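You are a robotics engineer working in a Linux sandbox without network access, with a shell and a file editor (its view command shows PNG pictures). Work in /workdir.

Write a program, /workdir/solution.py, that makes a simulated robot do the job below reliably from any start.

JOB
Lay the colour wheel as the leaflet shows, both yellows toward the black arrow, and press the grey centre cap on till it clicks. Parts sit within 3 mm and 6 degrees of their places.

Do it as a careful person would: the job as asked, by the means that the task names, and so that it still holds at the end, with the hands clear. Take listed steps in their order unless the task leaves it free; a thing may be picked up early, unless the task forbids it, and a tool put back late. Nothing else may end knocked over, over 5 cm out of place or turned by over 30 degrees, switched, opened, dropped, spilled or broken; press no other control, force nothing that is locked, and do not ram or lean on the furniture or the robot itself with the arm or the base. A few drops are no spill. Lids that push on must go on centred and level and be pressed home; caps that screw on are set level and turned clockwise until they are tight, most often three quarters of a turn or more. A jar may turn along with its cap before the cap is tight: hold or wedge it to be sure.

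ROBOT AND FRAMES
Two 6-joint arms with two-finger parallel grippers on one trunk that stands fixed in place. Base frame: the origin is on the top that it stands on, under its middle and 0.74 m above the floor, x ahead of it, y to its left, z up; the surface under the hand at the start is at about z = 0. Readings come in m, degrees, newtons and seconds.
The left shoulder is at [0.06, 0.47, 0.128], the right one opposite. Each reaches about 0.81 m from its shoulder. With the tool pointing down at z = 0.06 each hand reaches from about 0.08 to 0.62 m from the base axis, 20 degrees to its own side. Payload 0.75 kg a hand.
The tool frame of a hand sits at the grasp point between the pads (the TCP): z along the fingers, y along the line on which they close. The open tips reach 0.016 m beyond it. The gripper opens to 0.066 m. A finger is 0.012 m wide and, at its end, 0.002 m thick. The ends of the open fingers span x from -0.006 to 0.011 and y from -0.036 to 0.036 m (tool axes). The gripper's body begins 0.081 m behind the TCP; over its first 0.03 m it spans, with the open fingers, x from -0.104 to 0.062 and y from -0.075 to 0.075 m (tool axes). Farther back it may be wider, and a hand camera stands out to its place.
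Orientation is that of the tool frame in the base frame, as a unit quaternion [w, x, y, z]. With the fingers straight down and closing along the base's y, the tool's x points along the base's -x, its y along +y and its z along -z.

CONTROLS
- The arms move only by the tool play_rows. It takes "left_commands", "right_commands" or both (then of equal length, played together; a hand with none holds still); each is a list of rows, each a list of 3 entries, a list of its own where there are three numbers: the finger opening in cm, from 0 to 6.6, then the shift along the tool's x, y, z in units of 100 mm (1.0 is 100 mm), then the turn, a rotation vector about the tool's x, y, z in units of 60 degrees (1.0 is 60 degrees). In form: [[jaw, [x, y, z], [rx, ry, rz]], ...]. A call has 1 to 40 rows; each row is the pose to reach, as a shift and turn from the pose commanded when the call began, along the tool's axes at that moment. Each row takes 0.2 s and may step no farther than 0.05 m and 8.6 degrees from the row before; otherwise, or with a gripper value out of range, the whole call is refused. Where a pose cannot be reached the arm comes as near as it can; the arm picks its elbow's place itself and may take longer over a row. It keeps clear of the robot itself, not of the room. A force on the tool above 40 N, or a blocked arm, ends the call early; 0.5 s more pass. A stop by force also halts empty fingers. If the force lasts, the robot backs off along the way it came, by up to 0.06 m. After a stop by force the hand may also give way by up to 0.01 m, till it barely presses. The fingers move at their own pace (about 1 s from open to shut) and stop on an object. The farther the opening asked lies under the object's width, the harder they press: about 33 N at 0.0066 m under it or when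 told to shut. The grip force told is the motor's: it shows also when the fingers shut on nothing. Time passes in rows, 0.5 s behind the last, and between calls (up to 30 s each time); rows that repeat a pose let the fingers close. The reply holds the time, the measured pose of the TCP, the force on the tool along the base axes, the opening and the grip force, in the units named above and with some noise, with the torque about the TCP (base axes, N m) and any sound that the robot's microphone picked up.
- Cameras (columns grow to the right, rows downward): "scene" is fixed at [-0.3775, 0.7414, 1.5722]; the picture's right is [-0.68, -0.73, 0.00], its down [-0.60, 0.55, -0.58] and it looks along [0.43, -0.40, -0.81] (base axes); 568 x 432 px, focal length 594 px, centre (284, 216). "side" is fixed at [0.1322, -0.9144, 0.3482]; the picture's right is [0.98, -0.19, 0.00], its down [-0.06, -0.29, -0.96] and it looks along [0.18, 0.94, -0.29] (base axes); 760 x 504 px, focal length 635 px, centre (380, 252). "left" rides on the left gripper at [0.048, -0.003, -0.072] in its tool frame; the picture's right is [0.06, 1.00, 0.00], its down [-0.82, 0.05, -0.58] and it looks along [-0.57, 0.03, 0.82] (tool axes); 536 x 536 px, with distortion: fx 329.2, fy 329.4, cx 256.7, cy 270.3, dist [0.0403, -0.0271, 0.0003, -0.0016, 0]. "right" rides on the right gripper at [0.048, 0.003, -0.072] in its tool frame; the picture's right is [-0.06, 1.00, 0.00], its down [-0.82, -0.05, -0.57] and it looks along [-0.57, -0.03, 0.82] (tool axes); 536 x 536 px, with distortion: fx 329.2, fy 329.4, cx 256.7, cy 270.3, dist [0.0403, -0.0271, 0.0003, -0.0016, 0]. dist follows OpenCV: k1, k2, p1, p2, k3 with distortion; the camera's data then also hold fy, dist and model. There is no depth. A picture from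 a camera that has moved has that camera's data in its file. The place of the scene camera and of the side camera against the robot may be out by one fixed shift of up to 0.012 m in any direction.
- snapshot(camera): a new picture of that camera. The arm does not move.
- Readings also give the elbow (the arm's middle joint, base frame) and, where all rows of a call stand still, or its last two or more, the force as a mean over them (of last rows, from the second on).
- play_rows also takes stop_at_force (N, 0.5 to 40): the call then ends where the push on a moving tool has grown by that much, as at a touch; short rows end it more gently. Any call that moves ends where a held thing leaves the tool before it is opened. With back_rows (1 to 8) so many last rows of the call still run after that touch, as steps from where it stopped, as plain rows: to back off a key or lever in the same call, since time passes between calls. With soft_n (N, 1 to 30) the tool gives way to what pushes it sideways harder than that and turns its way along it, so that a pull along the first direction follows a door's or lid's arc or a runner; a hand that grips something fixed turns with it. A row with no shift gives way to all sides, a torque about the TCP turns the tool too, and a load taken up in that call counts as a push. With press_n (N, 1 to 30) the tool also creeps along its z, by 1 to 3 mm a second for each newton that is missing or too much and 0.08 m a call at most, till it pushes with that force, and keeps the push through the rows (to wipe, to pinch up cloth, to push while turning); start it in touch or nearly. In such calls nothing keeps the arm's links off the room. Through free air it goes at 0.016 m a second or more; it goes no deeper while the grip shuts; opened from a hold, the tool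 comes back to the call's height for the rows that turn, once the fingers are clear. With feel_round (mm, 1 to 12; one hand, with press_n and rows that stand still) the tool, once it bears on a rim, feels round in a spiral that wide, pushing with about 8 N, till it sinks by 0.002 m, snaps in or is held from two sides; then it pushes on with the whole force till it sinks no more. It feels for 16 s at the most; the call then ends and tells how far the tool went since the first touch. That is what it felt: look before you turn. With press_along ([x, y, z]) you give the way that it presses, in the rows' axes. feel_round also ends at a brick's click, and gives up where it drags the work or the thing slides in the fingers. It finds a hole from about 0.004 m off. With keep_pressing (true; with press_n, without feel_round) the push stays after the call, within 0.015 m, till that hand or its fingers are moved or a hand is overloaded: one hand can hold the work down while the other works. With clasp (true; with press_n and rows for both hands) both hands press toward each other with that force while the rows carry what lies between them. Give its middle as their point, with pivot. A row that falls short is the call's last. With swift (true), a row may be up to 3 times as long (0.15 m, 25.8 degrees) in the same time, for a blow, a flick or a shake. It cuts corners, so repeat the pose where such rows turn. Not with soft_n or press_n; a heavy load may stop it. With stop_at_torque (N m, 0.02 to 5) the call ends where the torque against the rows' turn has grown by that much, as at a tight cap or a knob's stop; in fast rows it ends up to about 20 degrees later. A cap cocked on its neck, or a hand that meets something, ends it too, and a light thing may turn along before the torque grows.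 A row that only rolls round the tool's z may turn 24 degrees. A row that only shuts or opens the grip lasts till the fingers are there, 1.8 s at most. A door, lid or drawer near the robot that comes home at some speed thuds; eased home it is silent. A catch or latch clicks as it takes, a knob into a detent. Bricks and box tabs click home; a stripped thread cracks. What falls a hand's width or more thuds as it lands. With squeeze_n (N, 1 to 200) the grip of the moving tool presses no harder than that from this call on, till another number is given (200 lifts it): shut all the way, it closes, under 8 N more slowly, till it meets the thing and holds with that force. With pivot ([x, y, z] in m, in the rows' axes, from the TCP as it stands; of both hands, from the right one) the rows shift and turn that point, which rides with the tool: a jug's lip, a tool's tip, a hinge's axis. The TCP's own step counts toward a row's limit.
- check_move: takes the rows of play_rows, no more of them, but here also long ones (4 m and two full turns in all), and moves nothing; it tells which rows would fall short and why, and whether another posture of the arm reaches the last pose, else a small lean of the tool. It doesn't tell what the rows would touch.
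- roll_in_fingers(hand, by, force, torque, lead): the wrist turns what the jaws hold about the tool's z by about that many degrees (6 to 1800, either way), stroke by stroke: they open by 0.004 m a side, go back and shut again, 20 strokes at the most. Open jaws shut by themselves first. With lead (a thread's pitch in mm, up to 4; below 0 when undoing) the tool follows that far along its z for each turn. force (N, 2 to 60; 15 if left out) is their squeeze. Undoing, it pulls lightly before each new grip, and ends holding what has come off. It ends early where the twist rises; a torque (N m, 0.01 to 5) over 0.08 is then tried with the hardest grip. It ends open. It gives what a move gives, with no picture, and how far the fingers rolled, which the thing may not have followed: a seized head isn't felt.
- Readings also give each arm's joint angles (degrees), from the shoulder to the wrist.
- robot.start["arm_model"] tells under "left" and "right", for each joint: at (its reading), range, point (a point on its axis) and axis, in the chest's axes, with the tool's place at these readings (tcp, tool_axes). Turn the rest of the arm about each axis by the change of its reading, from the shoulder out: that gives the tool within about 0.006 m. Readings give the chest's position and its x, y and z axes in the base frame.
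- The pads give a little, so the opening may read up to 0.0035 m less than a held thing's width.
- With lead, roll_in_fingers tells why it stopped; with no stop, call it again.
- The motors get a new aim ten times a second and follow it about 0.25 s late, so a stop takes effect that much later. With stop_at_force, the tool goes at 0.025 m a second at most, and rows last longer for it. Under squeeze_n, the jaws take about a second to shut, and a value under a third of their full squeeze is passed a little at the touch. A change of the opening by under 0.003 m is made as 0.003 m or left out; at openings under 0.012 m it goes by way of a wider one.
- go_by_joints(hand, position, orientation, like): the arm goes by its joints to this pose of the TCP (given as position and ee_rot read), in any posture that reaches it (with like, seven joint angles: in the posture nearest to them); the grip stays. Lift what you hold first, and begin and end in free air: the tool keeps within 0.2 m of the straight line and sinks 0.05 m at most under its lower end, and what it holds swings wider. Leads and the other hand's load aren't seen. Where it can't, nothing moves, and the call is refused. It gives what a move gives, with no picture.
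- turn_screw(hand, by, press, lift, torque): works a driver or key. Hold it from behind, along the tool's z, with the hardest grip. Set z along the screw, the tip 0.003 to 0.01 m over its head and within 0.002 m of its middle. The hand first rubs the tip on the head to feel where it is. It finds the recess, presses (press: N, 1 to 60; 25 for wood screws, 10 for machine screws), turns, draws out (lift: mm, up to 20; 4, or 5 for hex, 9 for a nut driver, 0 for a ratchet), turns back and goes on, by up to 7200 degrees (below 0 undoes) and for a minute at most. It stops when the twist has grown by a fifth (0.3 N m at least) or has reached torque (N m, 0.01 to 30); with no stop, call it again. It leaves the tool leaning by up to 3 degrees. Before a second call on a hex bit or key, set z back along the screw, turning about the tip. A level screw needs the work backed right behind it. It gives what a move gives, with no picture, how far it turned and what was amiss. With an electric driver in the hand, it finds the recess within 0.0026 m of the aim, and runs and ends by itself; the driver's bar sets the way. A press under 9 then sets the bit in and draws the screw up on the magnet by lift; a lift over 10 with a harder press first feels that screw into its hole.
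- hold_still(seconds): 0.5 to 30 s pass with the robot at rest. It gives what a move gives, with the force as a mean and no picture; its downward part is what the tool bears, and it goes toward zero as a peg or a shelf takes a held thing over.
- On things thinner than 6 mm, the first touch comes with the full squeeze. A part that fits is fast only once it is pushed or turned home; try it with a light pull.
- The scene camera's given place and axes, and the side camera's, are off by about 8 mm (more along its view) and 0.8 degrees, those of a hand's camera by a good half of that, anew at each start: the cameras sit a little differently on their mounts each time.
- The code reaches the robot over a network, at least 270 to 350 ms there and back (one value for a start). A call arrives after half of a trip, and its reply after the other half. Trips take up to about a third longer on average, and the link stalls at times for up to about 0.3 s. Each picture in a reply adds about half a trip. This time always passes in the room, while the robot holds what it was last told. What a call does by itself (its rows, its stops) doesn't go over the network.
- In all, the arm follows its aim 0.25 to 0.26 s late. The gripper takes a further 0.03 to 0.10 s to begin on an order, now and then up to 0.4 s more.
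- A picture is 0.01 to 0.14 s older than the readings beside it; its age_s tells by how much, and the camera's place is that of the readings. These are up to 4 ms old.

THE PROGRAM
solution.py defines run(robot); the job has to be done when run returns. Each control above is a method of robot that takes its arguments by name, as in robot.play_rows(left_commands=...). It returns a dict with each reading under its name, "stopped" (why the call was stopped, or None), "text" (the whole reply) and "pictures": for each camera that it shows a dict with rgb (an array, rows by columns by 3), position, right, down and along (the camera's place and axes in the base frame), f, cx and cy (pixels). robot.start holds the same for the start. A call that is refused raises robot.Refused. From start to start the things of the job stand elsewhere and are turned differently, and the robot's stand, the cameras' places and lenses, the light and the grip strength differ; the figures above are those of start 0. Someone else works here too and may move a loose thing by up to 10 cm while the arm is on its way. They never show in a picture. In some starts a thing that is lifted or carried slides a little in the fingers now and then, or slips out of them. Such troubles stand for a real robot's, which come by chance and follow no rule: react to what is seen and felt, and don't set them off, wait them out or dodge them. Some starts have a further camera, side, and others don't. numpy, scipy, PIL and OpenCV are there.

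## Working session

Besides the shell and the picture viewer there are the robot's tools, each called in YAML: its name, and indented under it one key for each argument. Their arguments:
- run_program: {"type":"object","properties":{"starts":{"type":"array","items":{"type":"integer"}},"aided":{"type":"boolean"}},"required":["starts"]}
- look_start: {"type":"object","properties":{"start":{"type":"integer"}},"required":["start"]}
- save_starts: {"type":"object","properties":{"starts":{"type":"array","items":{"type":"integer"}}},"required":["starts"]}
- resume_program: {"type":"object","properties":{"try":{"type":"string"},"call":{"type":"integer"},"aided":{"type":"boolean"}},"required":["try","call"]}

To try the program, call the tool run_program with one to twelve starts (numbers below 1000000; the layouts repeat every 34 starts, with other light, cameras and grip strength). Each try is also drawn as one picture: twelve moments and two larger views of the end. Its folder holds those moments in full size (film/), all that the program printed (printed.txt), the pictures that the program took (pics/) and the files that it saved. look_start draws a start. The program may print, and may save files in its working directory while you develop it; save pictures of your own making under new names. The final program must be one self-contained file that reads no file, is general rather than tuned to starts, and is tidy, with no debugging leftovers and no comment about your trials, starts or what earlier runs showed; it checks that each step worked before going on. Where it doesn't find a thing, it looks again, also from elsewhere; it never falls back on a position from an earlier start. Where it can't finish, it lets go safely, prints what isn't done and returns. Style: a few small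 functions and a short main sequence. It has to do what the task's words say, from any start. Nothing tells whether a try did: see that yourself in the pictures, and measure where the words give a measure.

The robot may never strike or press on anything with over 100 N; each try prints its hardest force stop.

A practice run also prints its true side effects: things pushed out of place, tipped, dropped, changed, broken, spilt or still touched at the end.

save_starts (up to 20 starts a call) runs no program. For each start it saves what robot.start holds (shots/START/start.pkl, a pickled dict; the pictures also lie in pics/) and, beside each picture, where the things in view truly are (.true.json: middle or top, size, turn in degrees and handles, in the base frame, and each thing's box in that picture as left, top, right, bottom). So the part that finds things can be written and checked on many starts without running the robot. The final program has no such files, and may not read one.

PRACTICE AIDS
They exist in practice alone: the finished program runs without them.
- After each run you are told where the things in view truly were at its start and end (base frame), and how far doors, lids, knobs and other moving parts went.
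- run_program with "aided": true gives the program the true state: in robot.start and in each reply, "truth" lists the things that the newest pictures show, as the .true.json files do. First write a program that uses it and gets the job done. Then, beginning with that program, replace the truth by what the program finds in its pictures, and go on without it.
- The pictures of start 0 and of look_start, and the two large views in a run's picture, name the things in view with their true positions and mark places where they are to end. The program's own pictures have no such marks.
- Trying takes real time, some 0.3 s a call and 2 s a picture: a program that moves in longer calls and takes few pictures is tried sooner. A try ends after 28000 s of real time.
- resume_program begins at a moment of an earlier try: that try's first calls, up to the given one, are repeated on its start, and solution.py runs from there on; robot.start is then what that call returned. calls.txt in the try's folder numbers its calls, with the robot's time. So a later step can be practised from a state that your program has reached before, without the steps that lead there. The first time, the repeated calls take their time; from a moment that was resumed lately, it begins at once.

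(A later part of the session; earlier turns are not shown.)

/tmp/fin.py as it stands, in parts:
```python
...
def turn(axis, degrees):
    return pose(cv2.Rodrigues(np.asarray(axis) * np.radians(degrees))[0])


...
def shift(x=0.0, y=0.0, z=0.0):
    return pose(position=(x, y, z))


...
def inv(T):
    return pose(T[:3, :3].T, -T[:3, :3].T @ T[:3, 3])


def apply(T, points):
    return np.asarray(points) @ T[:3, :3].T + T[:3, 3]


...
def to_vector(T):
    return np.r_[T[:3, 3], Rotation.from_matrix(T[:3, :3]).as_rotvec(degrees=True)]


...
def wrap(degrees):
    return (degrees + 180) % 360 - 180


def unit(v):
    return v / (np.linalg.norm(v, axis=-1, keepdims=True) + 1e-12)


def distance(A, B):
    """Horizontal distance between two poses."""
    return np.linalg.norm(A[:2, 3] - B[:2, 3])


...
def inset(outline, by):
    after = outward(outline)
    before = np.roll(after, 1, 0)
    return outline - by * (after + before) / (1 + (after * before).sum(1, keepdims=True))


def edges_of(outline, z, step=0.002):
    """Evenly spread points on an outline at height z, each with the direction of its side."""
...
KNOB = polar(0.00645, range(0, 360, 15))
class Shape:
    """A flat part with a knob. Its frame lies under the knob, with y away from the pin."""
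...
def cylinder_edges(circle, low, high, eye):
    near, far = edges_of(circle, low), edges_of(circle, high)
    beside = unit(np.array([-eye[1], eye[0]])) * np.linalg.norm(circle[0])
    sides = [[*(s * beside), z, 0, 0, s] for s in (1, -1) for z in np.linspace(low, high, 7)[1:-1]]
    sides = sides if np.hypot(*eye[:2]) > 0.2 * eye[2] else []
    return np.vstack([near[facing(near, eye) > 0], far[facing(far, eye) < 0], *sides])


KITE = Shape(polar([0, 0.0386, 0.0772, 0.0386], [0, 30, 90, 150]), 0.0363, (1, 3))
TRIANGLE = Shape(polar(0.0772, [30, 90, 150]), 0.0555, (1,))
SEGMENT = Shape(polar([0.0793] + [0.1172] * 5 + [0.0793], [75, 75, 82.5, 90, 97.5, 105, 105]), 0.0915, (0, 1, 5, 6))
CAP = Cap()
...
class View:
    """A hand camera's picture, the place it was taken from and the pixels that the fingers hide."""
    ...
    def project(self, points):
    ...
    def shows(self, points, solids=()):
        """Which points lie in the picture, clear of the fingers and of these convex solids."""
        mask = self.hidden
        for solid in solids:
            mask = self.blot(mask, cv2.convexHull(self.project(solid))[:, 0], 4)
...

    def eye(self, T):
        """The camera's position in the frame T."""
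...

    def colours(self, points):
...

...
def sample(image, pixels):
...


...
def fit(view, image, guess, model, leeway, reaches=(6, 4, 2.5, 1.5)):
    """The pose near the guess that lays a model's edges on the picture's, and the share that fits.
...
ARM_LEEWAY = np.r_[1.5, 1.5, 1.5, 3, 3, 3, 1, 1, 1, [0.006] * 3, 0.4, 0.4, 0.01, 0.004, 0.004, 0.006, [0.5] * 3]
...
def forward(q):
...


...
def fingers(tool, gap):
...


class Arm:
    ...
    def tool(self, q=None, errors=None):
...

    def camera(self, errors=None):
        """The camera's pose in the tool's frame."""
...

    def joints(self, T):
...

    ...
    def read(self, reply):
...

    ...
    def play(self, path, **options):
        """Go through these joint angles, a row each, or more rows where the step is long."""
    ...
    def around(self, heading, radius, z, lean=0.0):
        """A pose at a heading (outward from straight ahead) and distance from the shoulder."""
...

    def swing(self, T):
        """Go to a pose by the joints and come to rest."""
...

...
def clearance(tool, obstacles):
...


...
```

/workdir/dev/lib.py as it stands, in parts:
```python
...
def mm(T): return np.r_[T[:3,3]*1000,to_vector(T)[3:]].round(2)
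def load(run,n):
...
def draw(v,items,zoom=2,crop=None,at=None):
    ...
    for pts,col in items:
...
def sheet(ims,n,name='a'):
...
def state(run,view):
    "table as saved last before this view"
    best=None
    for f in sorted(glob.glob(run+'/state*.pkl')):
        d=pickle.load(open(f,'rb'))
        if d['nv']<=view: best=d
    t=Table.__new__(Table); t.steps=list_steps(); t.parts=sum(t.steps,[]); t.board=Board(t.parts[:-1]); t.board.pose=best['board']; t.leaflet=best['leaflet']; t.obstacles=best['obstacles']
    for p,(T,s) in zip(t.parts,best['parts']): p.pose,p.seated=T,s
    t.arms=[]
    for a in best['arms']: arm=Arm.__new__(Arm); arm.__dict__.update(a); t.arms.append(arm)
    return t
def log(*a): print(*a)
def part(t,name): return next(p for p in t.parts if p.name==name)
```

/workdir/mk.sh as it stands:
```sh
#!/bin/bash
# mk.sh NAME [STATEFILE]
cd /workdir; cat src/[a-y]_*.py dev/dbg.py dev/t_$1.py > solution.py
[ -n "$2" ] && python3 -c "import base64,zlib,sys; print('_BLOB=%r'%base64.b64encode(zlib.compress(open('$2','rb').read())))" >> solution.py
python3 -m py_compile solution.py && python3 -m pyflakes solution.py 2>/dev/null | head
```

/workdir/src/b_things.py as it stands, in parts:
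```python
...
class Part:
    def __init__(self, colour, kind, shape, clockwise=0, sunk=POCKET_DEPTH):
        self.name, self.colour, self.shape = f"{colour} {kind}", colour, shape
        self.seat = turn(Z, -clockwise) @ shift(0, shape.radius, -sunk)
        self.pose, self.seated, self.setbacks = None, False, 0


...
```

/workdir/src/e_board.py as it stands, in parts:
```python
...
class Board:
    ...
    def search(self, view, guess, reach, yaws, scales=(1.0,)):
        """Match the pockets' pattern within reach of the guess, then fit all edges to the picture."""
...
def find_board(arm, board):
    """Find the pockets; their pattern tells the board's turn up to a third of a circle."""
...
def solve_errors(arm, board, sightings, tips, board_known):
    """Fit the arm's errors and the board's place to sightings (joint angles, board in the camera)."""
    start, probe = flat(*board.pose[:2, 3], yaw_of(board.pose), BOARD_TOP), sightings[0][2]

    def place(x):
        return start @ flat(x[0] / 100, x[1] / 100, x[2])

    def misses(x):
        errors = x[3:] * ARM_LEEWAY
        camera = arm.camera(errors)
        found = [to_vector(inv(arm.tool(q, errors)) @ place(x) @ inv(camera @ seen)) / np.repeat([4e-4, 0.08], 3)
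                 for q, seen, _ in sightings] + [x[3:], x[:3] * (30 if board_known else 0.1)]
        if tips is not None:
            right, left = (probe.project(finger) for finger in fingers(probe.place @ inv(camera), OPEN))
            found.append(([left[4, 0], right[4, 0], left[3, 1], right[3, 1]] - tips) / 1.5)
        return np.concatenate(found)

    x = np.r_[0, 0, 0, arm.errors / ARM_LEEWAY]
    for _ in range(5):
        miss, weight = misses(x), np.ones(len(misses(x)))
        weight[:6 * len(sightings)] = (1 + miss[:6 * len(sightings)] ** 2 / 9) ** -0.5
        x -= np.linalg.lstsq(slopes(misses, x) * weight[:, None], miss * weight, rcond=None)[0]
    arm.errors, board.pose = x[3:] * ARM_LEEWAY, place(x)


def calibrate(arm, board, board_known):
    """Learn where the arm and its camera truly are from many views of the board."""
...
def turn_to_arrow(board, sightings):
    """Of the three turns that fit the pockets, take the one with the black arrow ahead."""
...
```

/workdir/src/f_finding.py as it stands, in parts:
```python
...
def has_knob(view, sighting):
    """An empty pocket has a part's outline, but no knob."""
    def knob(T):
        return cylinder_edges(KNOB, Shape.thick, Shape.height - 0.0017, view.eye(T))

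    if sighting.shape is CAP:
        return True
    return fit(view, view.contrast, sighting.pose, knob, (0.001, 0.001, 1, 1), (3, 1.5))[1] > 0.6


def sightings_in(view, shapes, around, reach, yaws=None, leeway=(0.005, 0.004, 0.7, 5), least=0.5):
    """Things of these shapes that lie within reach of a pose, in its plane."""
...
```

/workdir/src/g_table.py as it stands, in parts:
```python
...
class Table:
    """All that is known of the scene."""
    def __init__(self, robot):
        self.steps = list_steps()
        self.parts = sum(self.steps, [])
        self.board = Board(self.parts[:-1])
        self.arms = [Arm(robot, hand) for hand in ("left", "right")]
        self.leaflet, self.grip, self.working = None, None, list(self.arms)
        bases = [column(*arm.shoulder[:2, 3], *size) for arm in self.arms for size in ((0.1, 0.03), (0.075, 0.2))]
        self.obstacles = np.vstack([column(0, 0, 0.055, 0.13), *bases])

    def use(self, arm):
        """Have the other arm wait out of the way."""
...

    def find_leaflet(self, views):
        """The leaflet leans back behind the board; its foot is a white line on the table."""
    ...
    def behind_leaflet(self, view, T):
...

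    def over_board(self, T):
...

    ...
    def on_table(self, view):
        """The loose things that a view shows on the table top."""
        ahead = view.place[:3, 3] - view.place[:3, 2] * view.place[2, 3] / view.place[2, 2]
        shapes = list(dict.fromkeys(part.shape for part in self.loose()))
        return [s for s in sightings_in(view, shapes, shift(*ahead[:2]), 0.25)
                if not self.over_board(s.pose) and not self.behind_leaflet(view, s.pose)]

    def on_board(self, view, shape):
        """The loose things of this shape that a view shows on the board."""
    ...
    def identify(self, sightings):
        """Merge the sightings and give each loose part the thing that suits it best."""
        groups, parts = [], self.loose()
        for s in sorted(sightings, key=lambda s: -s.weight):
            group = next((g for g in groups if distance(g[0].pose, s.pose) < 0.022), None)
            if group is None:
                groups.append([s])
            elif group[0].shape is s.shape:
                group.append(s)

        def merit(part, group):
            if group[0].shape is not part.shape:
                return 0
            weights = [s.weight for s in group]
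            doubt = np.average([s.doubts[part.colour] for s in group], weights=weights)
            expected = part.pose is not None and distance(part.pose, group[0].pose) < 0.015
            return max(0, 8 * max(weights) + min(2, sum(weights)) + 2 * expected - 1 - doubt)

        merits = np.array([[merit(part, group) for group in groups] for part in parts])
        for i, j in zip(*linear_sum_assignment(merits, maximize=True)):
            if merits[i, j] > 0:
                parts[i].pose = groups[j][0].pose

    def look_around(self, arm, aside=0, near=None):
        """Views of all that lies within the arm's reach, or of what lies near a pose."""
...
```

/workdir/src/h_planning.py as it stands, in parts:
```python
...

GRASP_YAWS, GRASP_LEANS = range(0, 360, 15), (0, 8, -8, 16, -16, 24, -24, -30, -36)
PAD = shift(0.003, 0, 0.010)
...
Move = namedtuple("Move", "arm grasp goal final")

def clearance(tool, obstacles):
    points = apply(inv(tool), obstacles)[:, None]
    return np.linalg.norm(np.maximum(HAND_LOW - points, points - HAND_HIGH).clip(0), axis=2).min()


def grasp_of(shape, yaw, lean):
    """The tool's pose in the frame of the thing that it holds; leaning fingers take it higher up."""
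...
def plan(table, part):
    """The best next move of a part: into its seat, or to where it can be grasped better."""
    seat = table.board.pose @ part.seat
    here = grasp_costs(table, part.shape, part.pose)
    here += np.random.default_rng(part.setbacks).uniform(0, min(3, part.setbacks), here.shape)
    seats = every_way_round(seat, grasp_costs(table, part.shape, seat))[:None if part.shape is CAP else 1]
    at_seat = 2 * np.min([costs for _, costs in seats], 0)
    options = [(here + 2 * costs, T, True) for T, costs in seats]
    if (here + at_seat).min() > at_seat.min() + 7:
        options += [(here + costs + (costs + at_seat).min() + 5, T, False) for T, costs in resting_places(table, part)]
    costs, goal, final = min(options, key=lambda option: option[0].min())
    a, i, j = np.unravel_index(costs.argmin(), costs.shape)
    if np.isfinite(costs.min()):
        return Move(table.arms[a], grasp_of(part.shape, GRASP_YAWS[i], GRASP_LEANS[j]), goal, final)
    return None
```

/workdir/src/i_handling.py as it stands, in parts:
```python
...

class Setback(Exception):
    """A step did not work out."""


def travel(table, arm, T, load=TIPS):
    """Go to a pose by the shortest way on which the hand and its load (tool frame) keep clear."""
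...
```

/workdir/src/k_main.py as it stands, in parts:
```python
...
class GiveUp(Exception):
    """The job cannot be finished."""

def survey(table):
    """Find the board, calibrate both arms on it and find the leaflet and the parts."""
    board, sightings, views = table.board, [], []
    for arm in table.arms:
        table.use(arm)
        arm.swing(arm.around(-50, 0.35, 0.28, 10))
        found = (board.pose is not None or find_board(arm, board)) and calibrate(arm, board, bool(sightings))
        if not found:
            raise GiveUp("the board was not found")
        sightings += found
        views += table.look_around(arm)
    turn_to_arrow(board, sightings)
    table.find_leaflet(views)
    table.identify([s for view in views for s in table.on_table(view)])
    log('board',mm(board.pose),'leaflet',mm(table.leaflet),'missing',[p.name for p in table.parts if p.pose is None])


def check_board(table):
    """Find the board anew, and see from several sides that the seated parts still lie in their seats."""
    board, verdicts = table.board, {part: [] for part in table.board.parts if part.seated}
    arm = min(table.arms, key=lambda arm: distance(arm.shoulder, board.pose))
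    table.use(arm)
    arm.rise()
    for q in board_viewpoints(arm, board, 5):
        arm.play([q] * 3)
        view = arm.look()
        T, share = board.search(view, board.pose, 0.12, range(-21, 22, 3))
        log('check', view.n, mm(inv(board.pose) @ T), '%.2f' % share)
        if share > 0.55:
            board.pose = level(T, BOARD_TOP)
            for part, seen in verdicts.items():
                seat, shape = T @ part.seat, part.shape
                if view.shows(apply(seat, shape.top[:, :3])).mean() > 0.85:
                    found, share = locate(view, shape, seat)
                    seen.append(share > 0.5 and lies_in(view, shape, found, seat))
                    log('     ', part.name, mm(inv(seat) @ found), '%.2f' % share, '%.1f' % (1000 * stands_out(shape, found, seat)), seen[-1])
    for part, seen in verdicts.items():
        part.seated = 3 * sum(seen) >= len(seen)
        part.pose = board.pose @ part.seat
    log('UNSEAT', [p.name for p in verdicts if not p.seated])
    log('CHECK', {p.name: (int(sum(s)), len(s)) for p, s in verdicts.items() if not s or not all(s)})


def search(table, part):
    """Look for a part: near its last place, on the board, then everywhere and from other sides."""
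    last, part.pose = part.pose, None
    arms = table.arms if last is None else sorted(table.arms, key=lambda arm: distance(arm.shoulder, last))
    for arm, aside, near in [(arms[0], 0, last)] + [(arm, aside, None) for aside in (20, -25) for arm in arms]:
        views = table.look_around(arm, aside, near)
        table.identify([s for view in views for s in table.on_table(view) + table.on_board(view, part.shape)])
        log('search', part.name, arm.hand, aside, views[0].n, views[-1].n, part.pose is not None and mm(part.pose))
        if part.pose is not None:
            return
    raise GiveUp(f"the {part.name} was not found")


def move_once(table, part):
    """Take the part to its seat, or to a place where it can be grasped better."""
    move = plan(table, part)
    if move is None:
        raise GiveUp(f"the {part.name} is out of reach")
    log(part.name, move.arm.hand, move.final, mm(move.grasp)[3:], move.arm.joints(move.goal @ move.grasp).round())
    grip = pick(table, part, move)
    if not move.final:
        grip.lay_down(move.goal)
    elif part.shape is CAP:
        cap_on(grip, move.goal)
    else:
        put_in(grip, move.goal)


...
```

View /workdir/runs/038_start73/film.png

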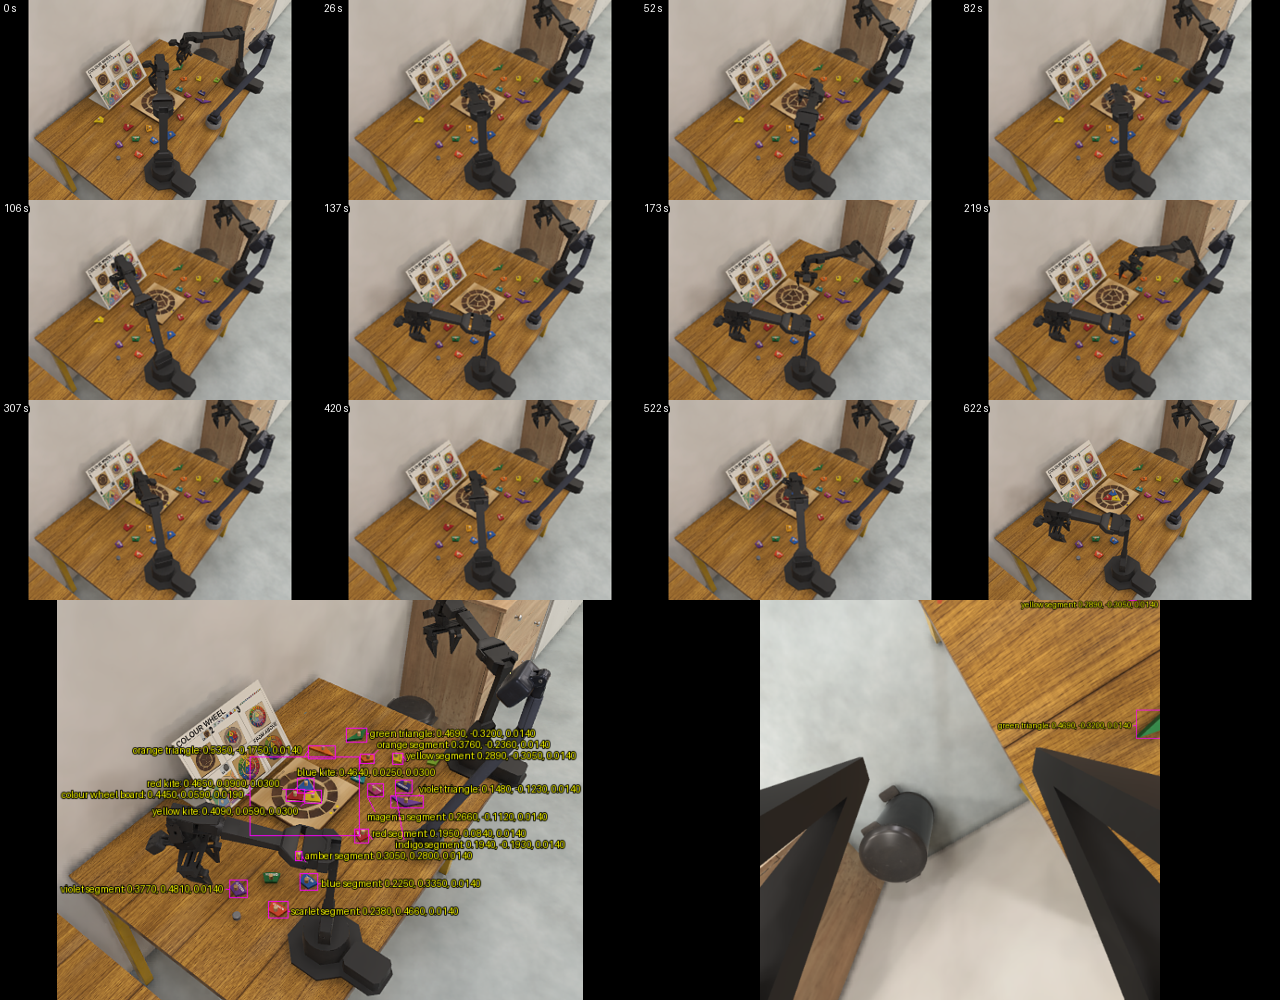

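```bash
cd /workdir; grep -v "^    \(low\|dip\|push\|level\)\|^      \|   held\|part in seat" runs/038_start73/log.txt | cut -c1-140 | head -22; cat > dev/s73.py <<'E'
exec(open('/workdir/dev/lib.py').read())
run='/workdir/runs/038_start73'
for n in (52,69,82):
    t=state(run,n); print(n, mm(part(t,'orange triangle').pose))
t=state(run,82); ims=[]
for n in list(range(58,63))+list(range(87,92)):
    v=load(run,n); S=[s for s in t.on_table(v)+t.on_board(v,KITE if n<80 else TRIANGLE) if s.shape is TRIANGLE]
    for s in S: print(n,mm(s.pose)[[0,1,2,5]],round(s.weight,2),{k:round(s.doubts[k],1) for k in ('orange','violet','green')})
    if S: ims.append(draw(v,[(apply(s.pose,s.shape.top[:,:3]),(0,255,0)) for s in S],1))
sheet(ims[:6],3)
E
python3 dev/s73.py; grep STOP runs/038_start71/log.txt runs/038_start74/log.txt | sed 's/.*short by//' | cut -c1-150
```

```text
board [381.31  75.47  22.     0.     0.    89.35] leaflet [615.31 111.47   0.     0.     0.     0.  ] missing []
WRONG []
== state 133 yellow kite
yellow kite left True [-90.   155.88   0.  ] [-54.  42.  70.  -1.  66. 155.]
  seen 50 [-1.75 -0.47  2.61  0.16  0.06  0.1 ] abs [594.36 425.13   2.28]
  gap 0.0115 30.1 [-0.52 -0.91 -0.3   0.03  0.22  0.1 ]
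   board [ 0.08  0.22 -0.11  0.02 -0.05  0.35] 0.10
FAIL yellow kite Setback('the board is not where it was') 53 ['', '']
check 53 [-11.87 -60.79   0.4   -0.01  -0.09   0.87] 1.00
check 54 [-0.39 -0.36 -0.49 -0.02  0.04 -0.14] 0.96
check 55 [-0.67  0.94  0.    0.22  0.1  -0.01] 1.00
check 56 [ 0.52 -0.79  0.11  0.06 -0.04  0.02] 1.00
check 57 [-0.09  0.11  0.19  0.01 -0.03  0.07] 1.00
UNSEAT []
CHECK {}
search yellow kite left 0 58 62 [595.25 423.58  -1.03  -0.03   0.03 -28.69]
yellow kite left True [-90.   155.88   0.  ] [-50.  52.  52.  -1.  73. 159.]
  seen 63 [-1.73 -0.44  3.21  0.21  0.02 -0.11] abs [593.52 424.03   2.17]
  gap 0.0115 30.3 [ 1.26  0.46 -0.59  0.11 -0.17 -0.31]
   board [ 0.26  0.12  0.12  0.01  0.05 -0.05] 0.94
  try 0 corner heading 125 9
   board [-0.33  0.11  0.16  0.06  0.03 -0.04] 0.97
52 [ 530.06 -177.99   -3.46   -0.13    0.35 -172.03]
69 [385.17 689.06  -0.    -0.02  -0.04 -89.61]
82 [385.17 689.06  -0.    -0.02  -0.04 -89.61]
60 [385.17 689.06  -0.   -89.61] 0.29 {'orange': np.float32(0.7), 'violet': 12, 'green': 12}
60 [385.22 643.79  -0.95 -89.67] 0.27 {'orange': np.float32(0.6), 'violet': 12, 'green': 12}
62 [384.19 398.82  -0.36 -89.58] 0.26 {'orange': np.float32(0.7), 'violet': 12, 'green': 12}
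88 [795.73 651.3   -0.2   90.2 ] 0.3 {'orange': np.float32(1.1), 'violet': 12, 'green': 12}
 0.004 m and 0.0 degrees)"] [ 40.28 -17.51 138.72 -13.95  59.19 -79.22] [ 40.26 -15.79 137.9  -13.52  57.57 -78.99]
 0.006 m and 0.0 degrees)"] [ 39.82 -18.42 138.61 -13.54  59.71 -79.8 ] [ 40.23 -15.76 137.89 -13.51  57.62 -78.96]
 0.003 m and 0.0 degrees)"] [ 40.11 -18.27 138.71 -13.73  59.55 -79.77] [ 40.29 -15.78 137.93 -13.53  57.54 -78.95]
 0.004 m and 0.0 degrees)"] [ 40.03 -17.84 138.54 -13.93  59.4  -79.45] [ 40.26 -15.73 137.89 -13.51  57.56 -79.04]
 0.006 m and 0.0 degrees)"] [-65.63 -12.13 135.64  14.87  66.01  52.74] [-65.59 -10.09 135.46  15.59  63.98  52.21]
 0.007 m and 0.0 degrees)"] [-65.98 -12.68 135.75  14.89  66.42  52.32] [-65.43 -10.03 135.42  15.56  63.94  52.31]
 0.008 m and 0.0 degrees)"] [-65.76 -12.31 135.65  14.93  66.34  52.58] [-65.48 -10.11 135.41  15.59  64.03  52.29]
 0.007 m and 0.0 degrees)"] [-65.98 -12.44 135.64  14.7   66.64  52.26] [-65.5   -9.98 135.41  15.58  63.93  52.25]
 0.008 m and 0.0 degrees)"] [-66.01 -12.57 135.52  14.85  66.77  52.56] [-65.55 -10.04 135.4   15.58  64.01  52.19]
 0.008 m and 0.0 degrees)"] [-65.89 -12.4  135.57  14.74  66.63  52.6 ] [-65.45 -10.04 135.43  15.55  63.98  52.24]
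```

View /workdir/v/a.jpg

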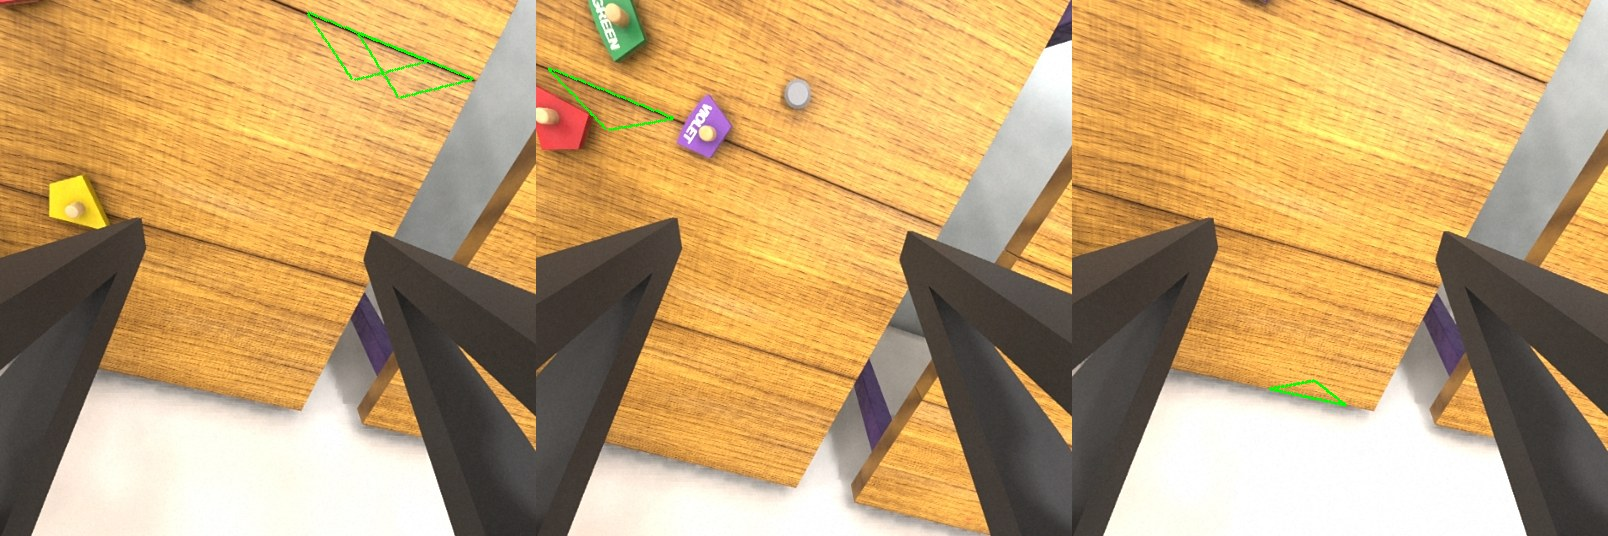

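```bash
cd /workdir; cat > dev/stray.py <<'E'
exec(open('/workdir/dev/lib.py').read())
out=[]
runs=sorted(glob.glob('/workdir/runs/03[5-8]*'))[int(sys.argv[1])::2]
for run in runs:
    d=pickle.load(open(sorted(glob.glob(run+'/state*.pkl'))[0],'rb')); t=state(run,d['nv'])
    for n in range(d['nv']):
        v=load(run,n)
        if v.tool[2,3]<.255 : continue
        for s in t.on_table(v):
            true=[p.name for p in t.parts if p.pose is not None and p.shape is s.shape and distance(p.pose,s.pose)<.02]
            T=s.pose; sh=s.shape
            k=1 if sh is CAP else fit(v,v.contrast,T,lambda T: cylinder_edges(KNOB, Shape.thick, Shape.height - 0.0017, v.eye(T)),(0.001, 0.001, 1, 1), (3, 1.5))[1]
            ins=apply(T,sh.face); ins=ins[v.shows(ins)]; o=apply(T,edges_of(inset(sh.outline,-.009),sh.thick/2)[:,:3]); o=o[v.shows(o)]
            if not len(o): continue
            f=np.median(v.colours(ins),0); oc=v.colours(o)
            c=np.median(np.linalg.norm(unit(oc)-unit(f),axis=1)); c2=np.median(np.linalg.norm(oc-f,axis=1))/np.linalg.norm(f)
            c3=np.median(np.linalg.norm(sample(v.contrast,v.project(o)[None])[0]-np.median(sample(v.contrast,v.project(ins)[None])[0],0),axis=1))
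            out.append((run[-7:],n,{KITE:'kite',TRIANGLE:'tri',SEGMENT:'seg',CAP:'cap'}[sh],true[0] if true else None,s.weight,k,c,c2,c3,min(s.doubts.values()),T[:2,3],np.linalg.norm(v.eye(T))))
    pickle.dump(out,open(f'/tmp/stray{sys.argv[1]}.pkl','wb'))
E
(OMP_NUM_THREADS=1 python3 dev/stray.py 0 >/tmp/s0.log 2>&1 &) ; (OMP_NUM_THREADS=1 python3 dev/stray.py 1 >/tmp/s1.log 2>&1 &)
grep -h "^scarlet segment" runs/038_start71/log.txt; grep -h "^amber segment" runs/038_start74/log.txt; grep -B3 STOP runs/038_start74/log.txt | head -4 | cut -c1-100; grep -h -i "check_move" -A3 runs/*/printed.txt | head -5
cat > dev/t_probe.py <<'E'

def run(robot):
    t=Table(robot); arm=t.arms[0]; t.use(arm); out=[]
    for lean in (8,0,-8,-16,-24):
        for roll in range(-165,166,30):
            T=arm.around(0,0.27,0.1)@turn(Y,lean)@turn(Z,roll)
            arm.play([arm.joints(T)]*2)
            base=arm.shoulder@forward(arm.command); rs=np.arange(0.22,0.09,-0.005)
            Ts=[arm.around(0,r,0.02)@turn(Y,lean)@turn(Z,roll) for r in rs]
            rows=[to_vector(inv(base)@U) for U in Ts]
            r=robot.check_move(left_commands=[[6.6,(v[:3]*10).tolist(),(v[3:]/60).tolist()] for v in rows])
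            out.append((lean,roll,r['text'] if isinstance(r,dict) else r))
    _pk.dump(out,open('probe.pkl','wb')); print(out[3][2][:600])
E
./mk.sh probe
```

```text
scarlet segment left True [-105.62 -137.65   -7.39] [ -50.   57.   42.   -8.   73. -157.]
scarlet segment left True [-105.62 -137.65   -7.39] [ -50.   57.   41.   -8.   73. -157.]
scarlet segment left True [-105.62 -137.65   -7.39] [ -50.   57.   41.   -8.   73. -157.]
scarlet segment left True [-105.62 -137.65   -7.39] [ -50.   57.   42.   -8.   73. -157.]
scarlet segment left True [-101.49 -132.26  -14.26] [ -49.   51.   54.  -12.   59. -153.]
amber segment left True [-118.71 -118.71  -16.68] [-55.  53.  52.   8.  61. 154.]
amber segment left True [-118.71 -118.71  -16.68] [-55.  53.  52.   8.  62. 154.]
amber segment left True [-118.71 -118.71  -16.68] [-55.  53.  52.   8.  62. 154.]
amber segment left True [-118.71 -118.71  -16.68] [-55.  53.  52.   8.  62. 154.]
amber segment left True [-118.71 -118.71  -16.68] [-55.  53.  52.   8.  62. 154.]
amber segment left True [-118.71 -118.71  -16.68] [-55.  53.  51.   8.  62. 154.]
amber segment left True [ -79.18 -137.15  -16.83] [-59.  55.  50.  23.  65. 114.]
== state 337 amber segment
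amber segment left True [-118.71 -118.71  -16.68] [-55.  53.  52.   8.  61. 154.]
  seen 102 [-1.28 -1.84  5.52 -0.11  0.3   0.39] abs [175.   344.32   3.27]
STOP out of reach ["left hand out of reach, approached as far as the arm can: row 1 (row 1: the arm 
```

run_program:
  starts: [71]
  aided: true

```text
start 71: the program ran to its end; ended at 172 s after 127 calls; force stops 0; side effects: none; picture: runs/039_start71/film.png
truly, at the start (base frame, m): colour wheel board middle [0.414, 0.093, 0.019], turned -88.0 degrees; yellow kite middle [0.322, 0.406, 0.014], turned -102.0 degrees; red kite middle [0.421, 0.38, 0.014], turned 2.0 degrees; blue kite middle [0.178, 0.319, 0.014], turned 8.0 degrees; orange triangle middle [0.398, -0.422, 0.014], turned 170.0 degrees; violet triangle middle [0.592, -0.29, 0.014], turned 118.0 degrees; green triangle middle [0.416, -0.306, 0.014], turned -62.0 degrees; yellow segment middle [0.123, 0.097, 0.014], turned 168.0 degrees; amber segment middle [0.515, 0.433, 0.014], turned -62.0 degrees; orange segment middle [0.065, -0.146, 0.014], turned -155.0 degrees; scarlet segment middle [0.213, 0.543, 0.014], turned -162.0 degrees; red segment middle [0.19, 0.218, 0.014], turned 125.0 degrees; magenta segment middle [0.31, -0.194, 0.014], turned 90.0 degrees; violet segment middle [0.47, 0.29, 0.014], turned 158.0 degrees; indigo segment middle [0.194, -0.275, 0.014], turned -157.0 degrees; blue segment middle [0.312, 0.516, 0.014], turned -113.0 degrees
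truly, at the end (base frame, m): colour wheel board middle [0.414, 0.093, 0.019], turned -88.0 degrees; yellow kite middle [0.322, 0.406, 0.014], turned -102.0 degrees; red kite middle [0.421, 0.38, 0.014], turned 2.0 degrees; blue kite middle [0.178, 0.319, 0.014], turned 8.0 degrees; orange triangle middle [0.398, -0.422, 0.014], turned 170.0 degrees; violet triangle middle [0.592, -0.29, 0.014], turned 118.0 degrees; green triangle middle [0.416, -0.306, 0.014], turned -62.0 degrees; yellow segment middle [0.123, 0.097, 0.014], turned 168.0 degrees; amber segment middle [0.515, 0.433, 0.014], turned -62.0 degrees; orange segment middle [0.065, -0.146, 0.014], turned -155.0 degrees; scarlet segment middle [0.213, 0.543, 0.014], turned -162.0 degrees; red segment middle [0.19, 0.218, 0.014], turned 125.0 degrees; magenta segment middle [0.31, -0.194, 0.014], turned 90.0 degrees; violet segment middle [0.47, 0.29, 0.014], turned 158.0 degrees; indigo segment middle [0.194, -0.275, 0.014], turned -157.0 degrees; blue segment middle [0.312, 0.516, 0.014], turned -113.0 degrees
left hand would fall short: row 13, 14, 15, 16, 17, 18, 19, 20, 21, 22, 23, 24, 25, 26 (row 13: the arm would meet the robot's body; short by 0.004 m and 0.0 degrees; no clear posture reaches the last pose from here)
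```

```bash
cd /workdir; cat > dev/pr.py <<'E'
exec(open('/workdir/dev/lib.py').read())
import re
O=pickle.load(open('/workdir/runs/039_start71/probe.pkl','rb')); t=state('/workdir/runs/038_start71',60); arm=t.arms[0]; arm.errors=arm.errors*0
rs=np.arange(0.22,0.09,-0.005); R={};C={};Q={}
for lean,roll,txt in O:
    m=re.search(r'row (\d+)',txt); r=rs[int(m[1])-1] if m and 'body' in txt else 0
    T=arm.around(0,r,0.02)@turn(Y,lean)@turn(Z,roll)
    R.setdefault(lean,[]).append(round(r*1000)); C.setdefault(lean,[]).append(round(1000*clearance(T,t.obstacles)) if r else -1); Q.setdefault(lean,[]).append(round(arm.joints(T)[2]) if r else -1)
for l in R: print(l,R[l]); print('   clear',C[l]); print('   elbow',Q[l])
E
python3 dev/pr.py
```

```text
8 [135, 155, 160, 160, 160, 135, 135, 160, 160, 160, 160, 135]
   clear [0, 0, 12, 12, 0, 0, 0, 0, 12, 12, 0, 0]
   elbow [144, 141, 140, 140, 140, 144, 144, 140, 140, 140, 140, 144]
0 [150, 165, 170, 165, 165, 145, 140, 165, 170, 165, 165, 155]
   clear [0, 0, 14, 9, 0, 0, 0, 0, 14, 9, 0, 0]
   elbow [146, 144, 143, 144, 144, 147, 148, 144, 143, 144, 144, 145]
-8 [175, 175, 185, 190, 180, 165, 165, 175, 185, 190, 180, 180]
   clear [0, 0, 6, 11, 0, 0, 0, 0, 6, 11, 0, 0]
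   elbow [147, 147, 145, 144, 146, 149, 149, 147, 145, 144, 146, 146]
-16 [220, 190, 200, 200, 190, 185, 185, 185, 200, 200, 190, 220]
   clear [0, 0, 0, 0, 0, 0, 0, 0, 0, 0, 0, 0]
   elbow [144, 150, 148, 148, 150, 150, 150, 150, 148, 148, 150, 144]
-24 [220, 220, 210, 210, 205, 195, 195, 200, 210, 210, 220, 220]
   clear [0, 0, 0, 0, 0, 0, 0, 0, 0, 0, 0, 0]
   elbow [150, 150, 152, 152, 152, 154, 154, 153, 152, 152, 150, 150]
```

```bash
cd /workdir; while pgrep -f dev/stray.py >/dev/null; do sleep 10; done; cat /tmp/s0.log /tmp/s1.log | tail -3; cat > dev/stray2.py <<'E'
import pickle,numpy as np,collections
np.set_printoptions(precision=2,suppress=True,linewidth=200)
O=pickle.load(open('/tmp/stray0.pkl','rb'))+pickle.load(open('/tmp/stray1.pkl','rb'))
for k in ('kite','tri','seg','cap'):
    T=np.array([o[4:10] for o in O if o[2]==k and o[3]]); S=np.array([o[4:10] for o in O if o[2]==k and not o[3]]).reshape(-1,6)
    print(k,len(T),len(S),'cols: weight knob chroma colour contrast doubt')
    for p in (1,5,50): print('  true',p,np.percentile(T,p,axis=0))
    if len(S):
        for p in (50,90,99,100): print('  stray',p,np.percentile(S,p,axis=0))
best=collections.defaultdict(list)
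for o in O:
    if o[3]: best[o[0],o[3]].append(o[4])
b=sorted((max(v),len(v),k) for k,v in best.items()); print([(round(float(x[0]),2),x[1],x[2]) for x in b[:8]])
E
python3 dev/stray2.py
```

```text
Still running in the background as job /tmp/bash_jobs.1000/9f26054a6d7b (pid 9871).
```

```bash
kill -- -$(cat /tmp/bash_jobs.1000/9f26054a6d7b/pid); cd /workdir; ps aux | grep "python3 dev/stra[y]" | wc -l; cat /tmp/s0.log /tmp/s1.log | tail -3; cat > dev/stray2.py <<'E'
import pickle,numpy as np,collections
np.set_printoptions(precision=2,suppress=True,linewidth=200)
O=pickle.load(open('/tmp/stray0.pkl','rb'))+pickle.load(open('/tmp/stray1.pkl','rb'))
print(len({o[0] for o in O}))
for k in ('kite','tri','seg','cap'):
    T=np.array([o[4:10] for o in O if o[2]==k and o[3]]); S=np.array([o[4:10] for o in O if o[2]==k and not o[3]]).reshape(-1,6)
    print(k,len(T),len(S),'cols: weight knob chroma colour contrast doubt')
    for p in (1,5,50): print('  true',p,np.percentile(T,p,axis=0))
    if len(S):
        for p in (50,90,99,100): print('  stray',p,np.percentile(S,p,axis=0))
best=collections.defaultdict(list)
for o in O:
    if o[3]: best[o[0],o[3]].append(o[4])
b=sorted((max(v),len(v),k) for k,v in best.items()); print([(round(float(x[0]),2),x[1],x[2]) for x in b[:8]])
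E
python3 dev/stray2.py
```

```text
0
18
kite 304 89 cols: weight knob chroma colour contrast doubt
  true 1 [ 0.35  0.51  0.12  0.26 71.72  0.  ]
  true 5 [ 0.47  0.65  0.12  0.28 79.7   0.  ]
  true 50 [  0.71   1.     0.31   0.4  137.11   0.01]
  stray 50 [  0.3    0.37   0.26   0.31 116.21   0.07]
  stray 90 [  0.35   0.6    0.64   0.68 203.86   0.47]
  stray 99 [  0.5    0.85   0.73   0.72 259.93   1.2 ]
  stray 100 [  0.58   0.94   0.74   0.73 263.39   1.59]
tri 289 230 cols: weight knob chroma colour contrast doubt
  true 1 [ 0.39  0.25  0.07  0.22 52.9   0.  ]
  true 5 [ 0.49  0.69  0.1   0.24 69.53  0.  ]
  true 50 [  0.72   1.     0.49   0.5  150.13   0.03]
  stray 50 [ 0.3   0.3   0.17  0.33 73.07  0.45]
  stray 90 [  0.34   0.45   0.32   0.66 161.31   0.7 ]
  stray 99 [  0.48   0.64   0.34   0.85 206.36   1.04]
  stray 100 [  0.63   0.9    0.5    1.27 212.3    1.35]
seg 1147 24 cols: weight knob chroma colour contrast doubt
  true 1 [ 0.37  0.47  0.05  0.21 45.05  0.  ]
  true 5 [ 0.46  0.66  0.08  0.25 60.46  0.  ]
  true 50 [  0.72   0.97   0.33   0.38 140.85   0.02]
  stray 50 [  0.58   0.92   0.32   0.41 132.82   0.06]
  stray 90 [  0.73   1.     0.68   0.66 198.58   2.91]
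  stray 99 [  0.77   1.     0.76   0.72 283.71   4.13]
  stray 100 [  0.78   1.     0.77   0.72 304.11   4.42]
cap 96 7 cols: weight knob chroma colour contrast doubt
  true 1 [ 0.56  1.    0.31  0.33 84.35  0.  ]
  true 5 [ 0.61  1.    0.33  0.34 88.49  0.  ]
  true 50 [  0.82   1.     0.37   0.38 109.82   0.  ]
  stray 50 [  0.76   1.     0.36   0.39 106.45   0.  ]
  stray 90 [  0.81   1.     0.37   0.43 118.79   0.  ]
  stray 99 [  0.84   1.     0.38   0.44 125.     0.  ]
  stray 100 [  0.84   1.     0.38   0.44 125.69   0.  ]
[(0.6, 4, ('start64', 'amber segment')), (0.63, 4, ('start65', 'amber segment')), (0.64, 3, ('start54', 'orange triangle')), (0.65, 5, ('start57', 'scarlet segment')), (0.65, 2, ('start63', 'red kite')), (0.66, 2, ('start61', 'blue segment')), (0.66, 3, ('start50', 'orange segment')), (0.67, 6, ('start57', 'orange segment'))]
```

```bash
cd /workdir; python3 - <<'E'
import pickle,collections
O=pickle.load(open('/tmp/stray0.pkl','rb'))+pickle.load(open('/tmp/stray1.pkl','rb'))
for w,k in ((.45,.6),(.4,.6),(.45,.5)):
    n=collections.Counter({(o[0],o[3]):0 for o in O if o[3]}); n.update((o[0],o[3]) for o in O if o[3] and o[4]>w and o[5]>k)
    print(w,k,sorted(collections.Counter(n.values()).items())[:3],[(o[0],o[1],o[2],round(float(o[4]),2)) for o in O if not o[3] and o[4]>w and o[5]>k and o[1]>12][:8])
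def sub(f,a,b):
    s=open('src/'+f).read(); assert s.count(a)==1,(f,a,s.count(a)); open('src/'+f,'w').write(s.replace(a,b))
sub('g_table.py','((0.1, 0.03), (0.075, 0.2))','((0.1, 0.03), (0.087, 0.2))')
sub('g_table.py','''        return [s for s in sightings_in(view, shapes, shift(*ahead[:2]), 0.25)
                if not self.over_board(s.pose) and not self.behind_leaflet(view, s.pose)]
''','''        found = [s for s in sightings_in(view, shapes, shift(*ahead[:2]), 0.25) if s.weight > 0.45 and has_knob(view, s)]
        return [s for s in found if not self.over_board(s.pose) and not self.behind_leaflet(view, s.pose)]
'''.replace('''        found = [s for s in sightings_in(view, shapes, shift(*ahead[:2]), 0.25) if s.weight > 0.45 and has_knob(view, s)]
''','''        found = sightings_in(view, shapes, shift(*ahead[:2]), 0.25)
        found = [s for s in found if s.weight > 0.45 and has_knob(view, s)]
'''))
sub('f_finding.py','An empty pocket has a part\'s outline, but no knob.','An empty pocket or the grain of the wood may have a part\'s outline, but no knob.')
sub('g_table.py','''"""Merge the sightings and give each loose part the thing that suits it best."""''','''"""Merge the sightings; for each loose part that is among them, the pose that suits it best."""''')
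sub('g_table.py','''        for i, j in zip(*linear_sum_assignment(merits, maximize=True)):
            if merits[i, j] > 0:
                parts[i].pose = groups[j][0].pose
''','''        pairs = zip(*linear_sum_assignment(merits, maximize=True))
        return {parts[i]: groups[j][0].pose for i, j in pairs if merits[i, j] > 0}
''')
sub('b_things.py','self.pose, self.seated, self.setbacks = None, False, 0','self.pose, self.seated, self.tried, self.setbacks = None, False, [], 0')
sub('h_planning.py','''    here += np.random.default_rng(part.setbacks).uniform(0, min(3, part.setbacks), here.shape)
''','''    for a, yaw, lean in part.tried:
        here[a] += 3 * np.exp(-np.add.outer((wrap(GRASP_YAWS - yaw) / 30) ** 2, ((GRASP_LEANS - lean) / 16) ** 2))
''')
sub('h_planning.py','GRASP_YAWS, GRASP_LEANS = range(0, 360, 15), (0, 8, -8, 16, -16, 24, -24, -30, -36)','GRASP_YAWS, GRASP_LEANS = np.arange(0, 360, 15), np.array([0, 8, -8, 16, -16, 24, -24, -30, -36])')
sub('h_planning.py','''"""The best next move of a part: into its seat, or to where it can be grasped better."""''','''"""The best next move of a part: into its seat, or to where it can be grasped better.

    Grasps like those already tried on it cost more."""''')
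sub('h_planning.py','''    if np.isfinite(costs.min()):
        return Move(table.arms[a], grasp_of(part.shape, GRASP_YAWS[i], GRASP_LEANS[j]), goal, final)
    return None
''','''    if not np.isfinite(costs.min()):
        raise Setback("it is out of reach")
    part.tried.append((a, GRASP_YAWS[i], GRASP_LEANS[j]))
    return Move(table.arms[a], grasp_of(part.shape, GRASP_YAWS[i], GRASP_LEANS[j]), goal, final)
''')
sub('i_handling.py','''class Setback(Exception):
    """A step did not work out."""


''','')
sub('h_planning.py','''def clearance(tool''','''class Setback(Exception):
    """A step did not work out."""


def clearance(tool''')
sub('k_main.py','''    if move is None:
        raise GiveUp(f"the {part.name} is out of reach")
''','')
s=open('src/k_main.py').read()
a=s.index('def survey(table):'); b=s.index('def check_board')
s=s[:a]+'''def calibrate_arms(table):
    """Calibrate both arms on the board. Gives their sightings of it, if it lay still all the while."""
    board, first, sightings = table.board, table.arms[0], []
    for arm in table.arms:
        table.use(arm)
        arm.errors = np.zeros(len(ARM_LEEWAY))
        arm.swing(arm.around(-50, 0.35, 0.28, 10))
        found = (sightings or find_board(arm, board)) and calibrate(arm, board, bool(sightings))
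        if not found:
            return None
        sightings += found
    table.use(first)
    first.swing(first.around(-50, 0.35, 0.28, 10))
    first.settle(first.tool(sightings[0][0]), tries=1)
    view = first.look()
    T, share = board.search(view, board.pose, 0.02, [0])
    log('still', mm(inv(board.pose) @ T), '%.2f' % share)
    return sightings if share > 0.5 and distance(T, board.pose) < 0.004 else None


def survey(table):
    """Find the board, calibrate both arms on it and find the leaflet and the parts."""
    sightings = calibrate_arms(table) or calibrate_arms(table) or calibrate_arms(table)
    if not sightings:
        raise GiveUp("the board was not found")
    turn_to_arrow(table.board, sightings)
    views = [view for arm in table.arms for view in table.look_around(arm)]
    table.find_leaflet(views)
    for part, T in table.identify([s for view in views for s in table.on_table(view)]).items():
        part.pose = T
    log('board',mm(table.board.pose),'leaflet',mm(table.leaflet),'missing',[p.name for p in table.parts if p.pose is None])


'''+s[b:]
a=s.index('def search(table'); b=s.index('def move_once')
s=s[:a]+'''def search(table, part):
    """Look for a part near its last place, then everywhere and from other sides.

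    After several setbacks, both arms look everywhere before a find is trusted."""
    last, part.pose, sightings = part.pose, None, []
    arms = table.arms if last is None else sorted(table.arms, key=lambda arm: distance(arm.shoulder, last))
    rounds = [(arms[0], 0, last)] + [(arm, aside, None) for aside in (20, -25) for arm in arms]
    for k, (arm, aside, near) in enumerate(rounds):
        for view in table.look_around(arm, aside, near):
            sightings += table.on_table(view) + table.on_board(view, part.shape)
        found = table.identify(sightings)
        log('search', part.name, arm.hand, aside, view.n, part in found and mm(found[part]))
        if part in found and (part.setbacks < 3 or k >= 2):
            part.pose = found[part]
            return
    raise GiveUp(f"the {part.name} was not found")


'''+s[b:]
open('src/k_main.py','w').write(s)
sub('e_board.py','''"""Fit the arm's errors and the board's place to sightings (joint angles, board in the camera)."""''','''"""Fit the arm's errors and the board's place to sightings (joint angles, board in the camera).

    Gives by how much each sighting is missed, as a multiple of the usual scatter."""''')
sub('e_board.py','''    arm.errors, board.pose = x[3:] * ARM_LEEWAY, place(x)
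''','''    arm.errors, board.pose = x[3:] * ARM_LEEWAY, place(x)
    log('solved', np.linalg.norm(misses(x)[:6 * len(sightings)].reshape(-1, 6), axis=1).round(), abs(x[3:]).max().round(1)) if tips is not None else 0
    return np.linalg.norm(misses(x)[:6 * len(sightings)].reshape(-1, 6), axis=1)
''')
E
cat > dev/cal.py <<'E'
exec(open('/workdir/dev/lib.py').read())
class Replay(Arm):
    def play(s,*a,**k): pass
    def settle(s,*a,**k): pass
    def look(s):
        d=s.views.pop(0); s.q=d['q']; return View(d['pic'],s.tool()@s.camera(),fingers(s.tool(),d['gap']))
for run in sorted(glob.glob('/workdir/runs/03[6-8]*'))[int(sys.argv[1])::4]:
    d=pickle.load(open(sorted(glob.glob(run+'/state*.pkl'))[0],'rb')); t=state(run,d['nv']); V=[pickle.load(open(f'{run}/v{n:04d}.pkl','rb')) for n in range(d['nv'])]
    for p in t.parts: p.seated=False
    print(run[-7:])
    for k,a in enumerate(t.arms):
        a.__class__=Replay; a.errors=a.errors*0; a.views=[v for v in V if v['hand']==a.hand]
        if k==0: find_board(a,t.board)
        calibrate(a,t.board,k>0)
E
for i in 0 1; do OMP_NUM_THREADS=1 python3 dev/cal.py $i > /tmp/c$i.log 2>&1 & done; wait; cat /tmp/c0.log /tmp/c1.log | tr -s ' ' | tr -d '.'  | sed 's/solved//' | paste - - -
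```

```text
0.45 0.6 [(1, 2), (2, 23), (3, 46)] []
0.4 0.6 [(1, 2), (2, 22), (3, 45)] []
0.45 0.5 [(1, 1), (2, 18), (3, 47)] []
start58	 [3 0 1 1 0 1 1 0 1 1 1 1] 09	 [1 1 1 1 2 1 1 1 1 2 1 1] 11
start62	 [1 1 1 1 1 1 1 1 1 1 1 1] 20	 [2 3 1 1 2 1 1 1 2 3 1 1] 09
start65	 [2 2 1 2 1 1 0 1 1 1 1 1] 13	 [0 1 1 1 0 1 1 2 1 1 0 1] 23
start90	 [1 1 2 1 1 2 1 1 1 1 1 1] 19	 [1 1 1 1 1 1 1 1 1 1 1 1] 11
start71	 [2 1 1 1 2 1 1 2 1 1 1 2] 15	 [1 2 1 1 1 1 1 1 0 2 1 1] 39
start75	 [1 2 1 2 1 1 1 2 1 1 1 1] 24	 [2 1 1 1 1 1 1 1 1 1 1 1] 22
start59	 [1 1 2 1 1 1 1 1 1 1 1 1] 16	 [1 1 2 1 1 1 1 1 1 1 1 1] 13
start63	 [1 2 1 1 1 1 1 1 1 1 1 1] 15	 [1 1 1 1 1 1 1 1 1 1 0 1] 22
start67	 [1 2 2 1 1 1 1 2 1 1 1 2] 22	 [1 1 1 1 1 1 1 1 1 1 1 2] 16
start92	 [2 1 1 1 0 1 1 1 1 1 1 1] 12	 [1 1 1 1 1 1 0 1 1 2 1 1] 11
start72	 [1 1 1 1 1 1 1 1 1 1 1 1] 11	 [1 1 1 1 1 1 1 1 1 1 1 1] 12
start76	 [1 1 1 2 2 1 1 1 2 2 1 1] 20	 [1 1 1 1 1 1 2 1 1 4 2 2] 11
```

```bash
cd /workdir; grep -h "press.*snap" runs/03[5-8]*/log.txt | awk '{print $2}' | sort -n | uniq -c | tr '\n' ';'; echo; grep -h "RESULT.*grey cap" runs/03[5-8]*/log.txt | awk '{print $(NF-1), $NF}' | sort -n | head -4 | tr '\n' ';'; echo; grep -c "press 0" runs/03[5-8]*/log.txt | cut -d: -f2 | tr '\n' ' '; echo; grep "press" runs/038_start68/log.txt | cut -c1-120; grep -h "RESULT" runs/03[5-8]*/log.txt | grep -v cap | awk '{print $(NF-1)}' | sort -n | head -5 | tr '\n' ' ';  grep -h "RESULT" runs/03[5-8]*/log.txt | grep -v cap | awk '{print $NF}' | sort -rn | head -8 | tr '\n' ' '
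```

```text
     11 2;      8 3;      5 4;      3 6;
0.70 0.6;0.70 0.6;0.72 0.8;0.73 0.6;
1 1 1 1 1 1 0 1 1 0 1 1 1 1 1 1 1 1 1 1 1 1 1 1 1 1 0 1 1 1 
    press 0 [ 1.01  1.69  9.94  0.1  -0.44  0.04] 
    press 1 [ 0.91  1.44  9.87  0.14 -0.37  0.31] 
    press 2 [ 1.32  1.22  9.84  0.11 -0.44  0.05] 
    press 2 [ 1.09 -1.56  4.1  -0.12  0.08 -0.05] 
    press 3 [ 1.37 -1.41 -0.45 -0.29 -0.21 -0.15] heard: snap
0.74 0.75 0.75 0.75 0.76 5.0 3.6 3.6 3.6 3.4 3.4 3.2 3.0 
```

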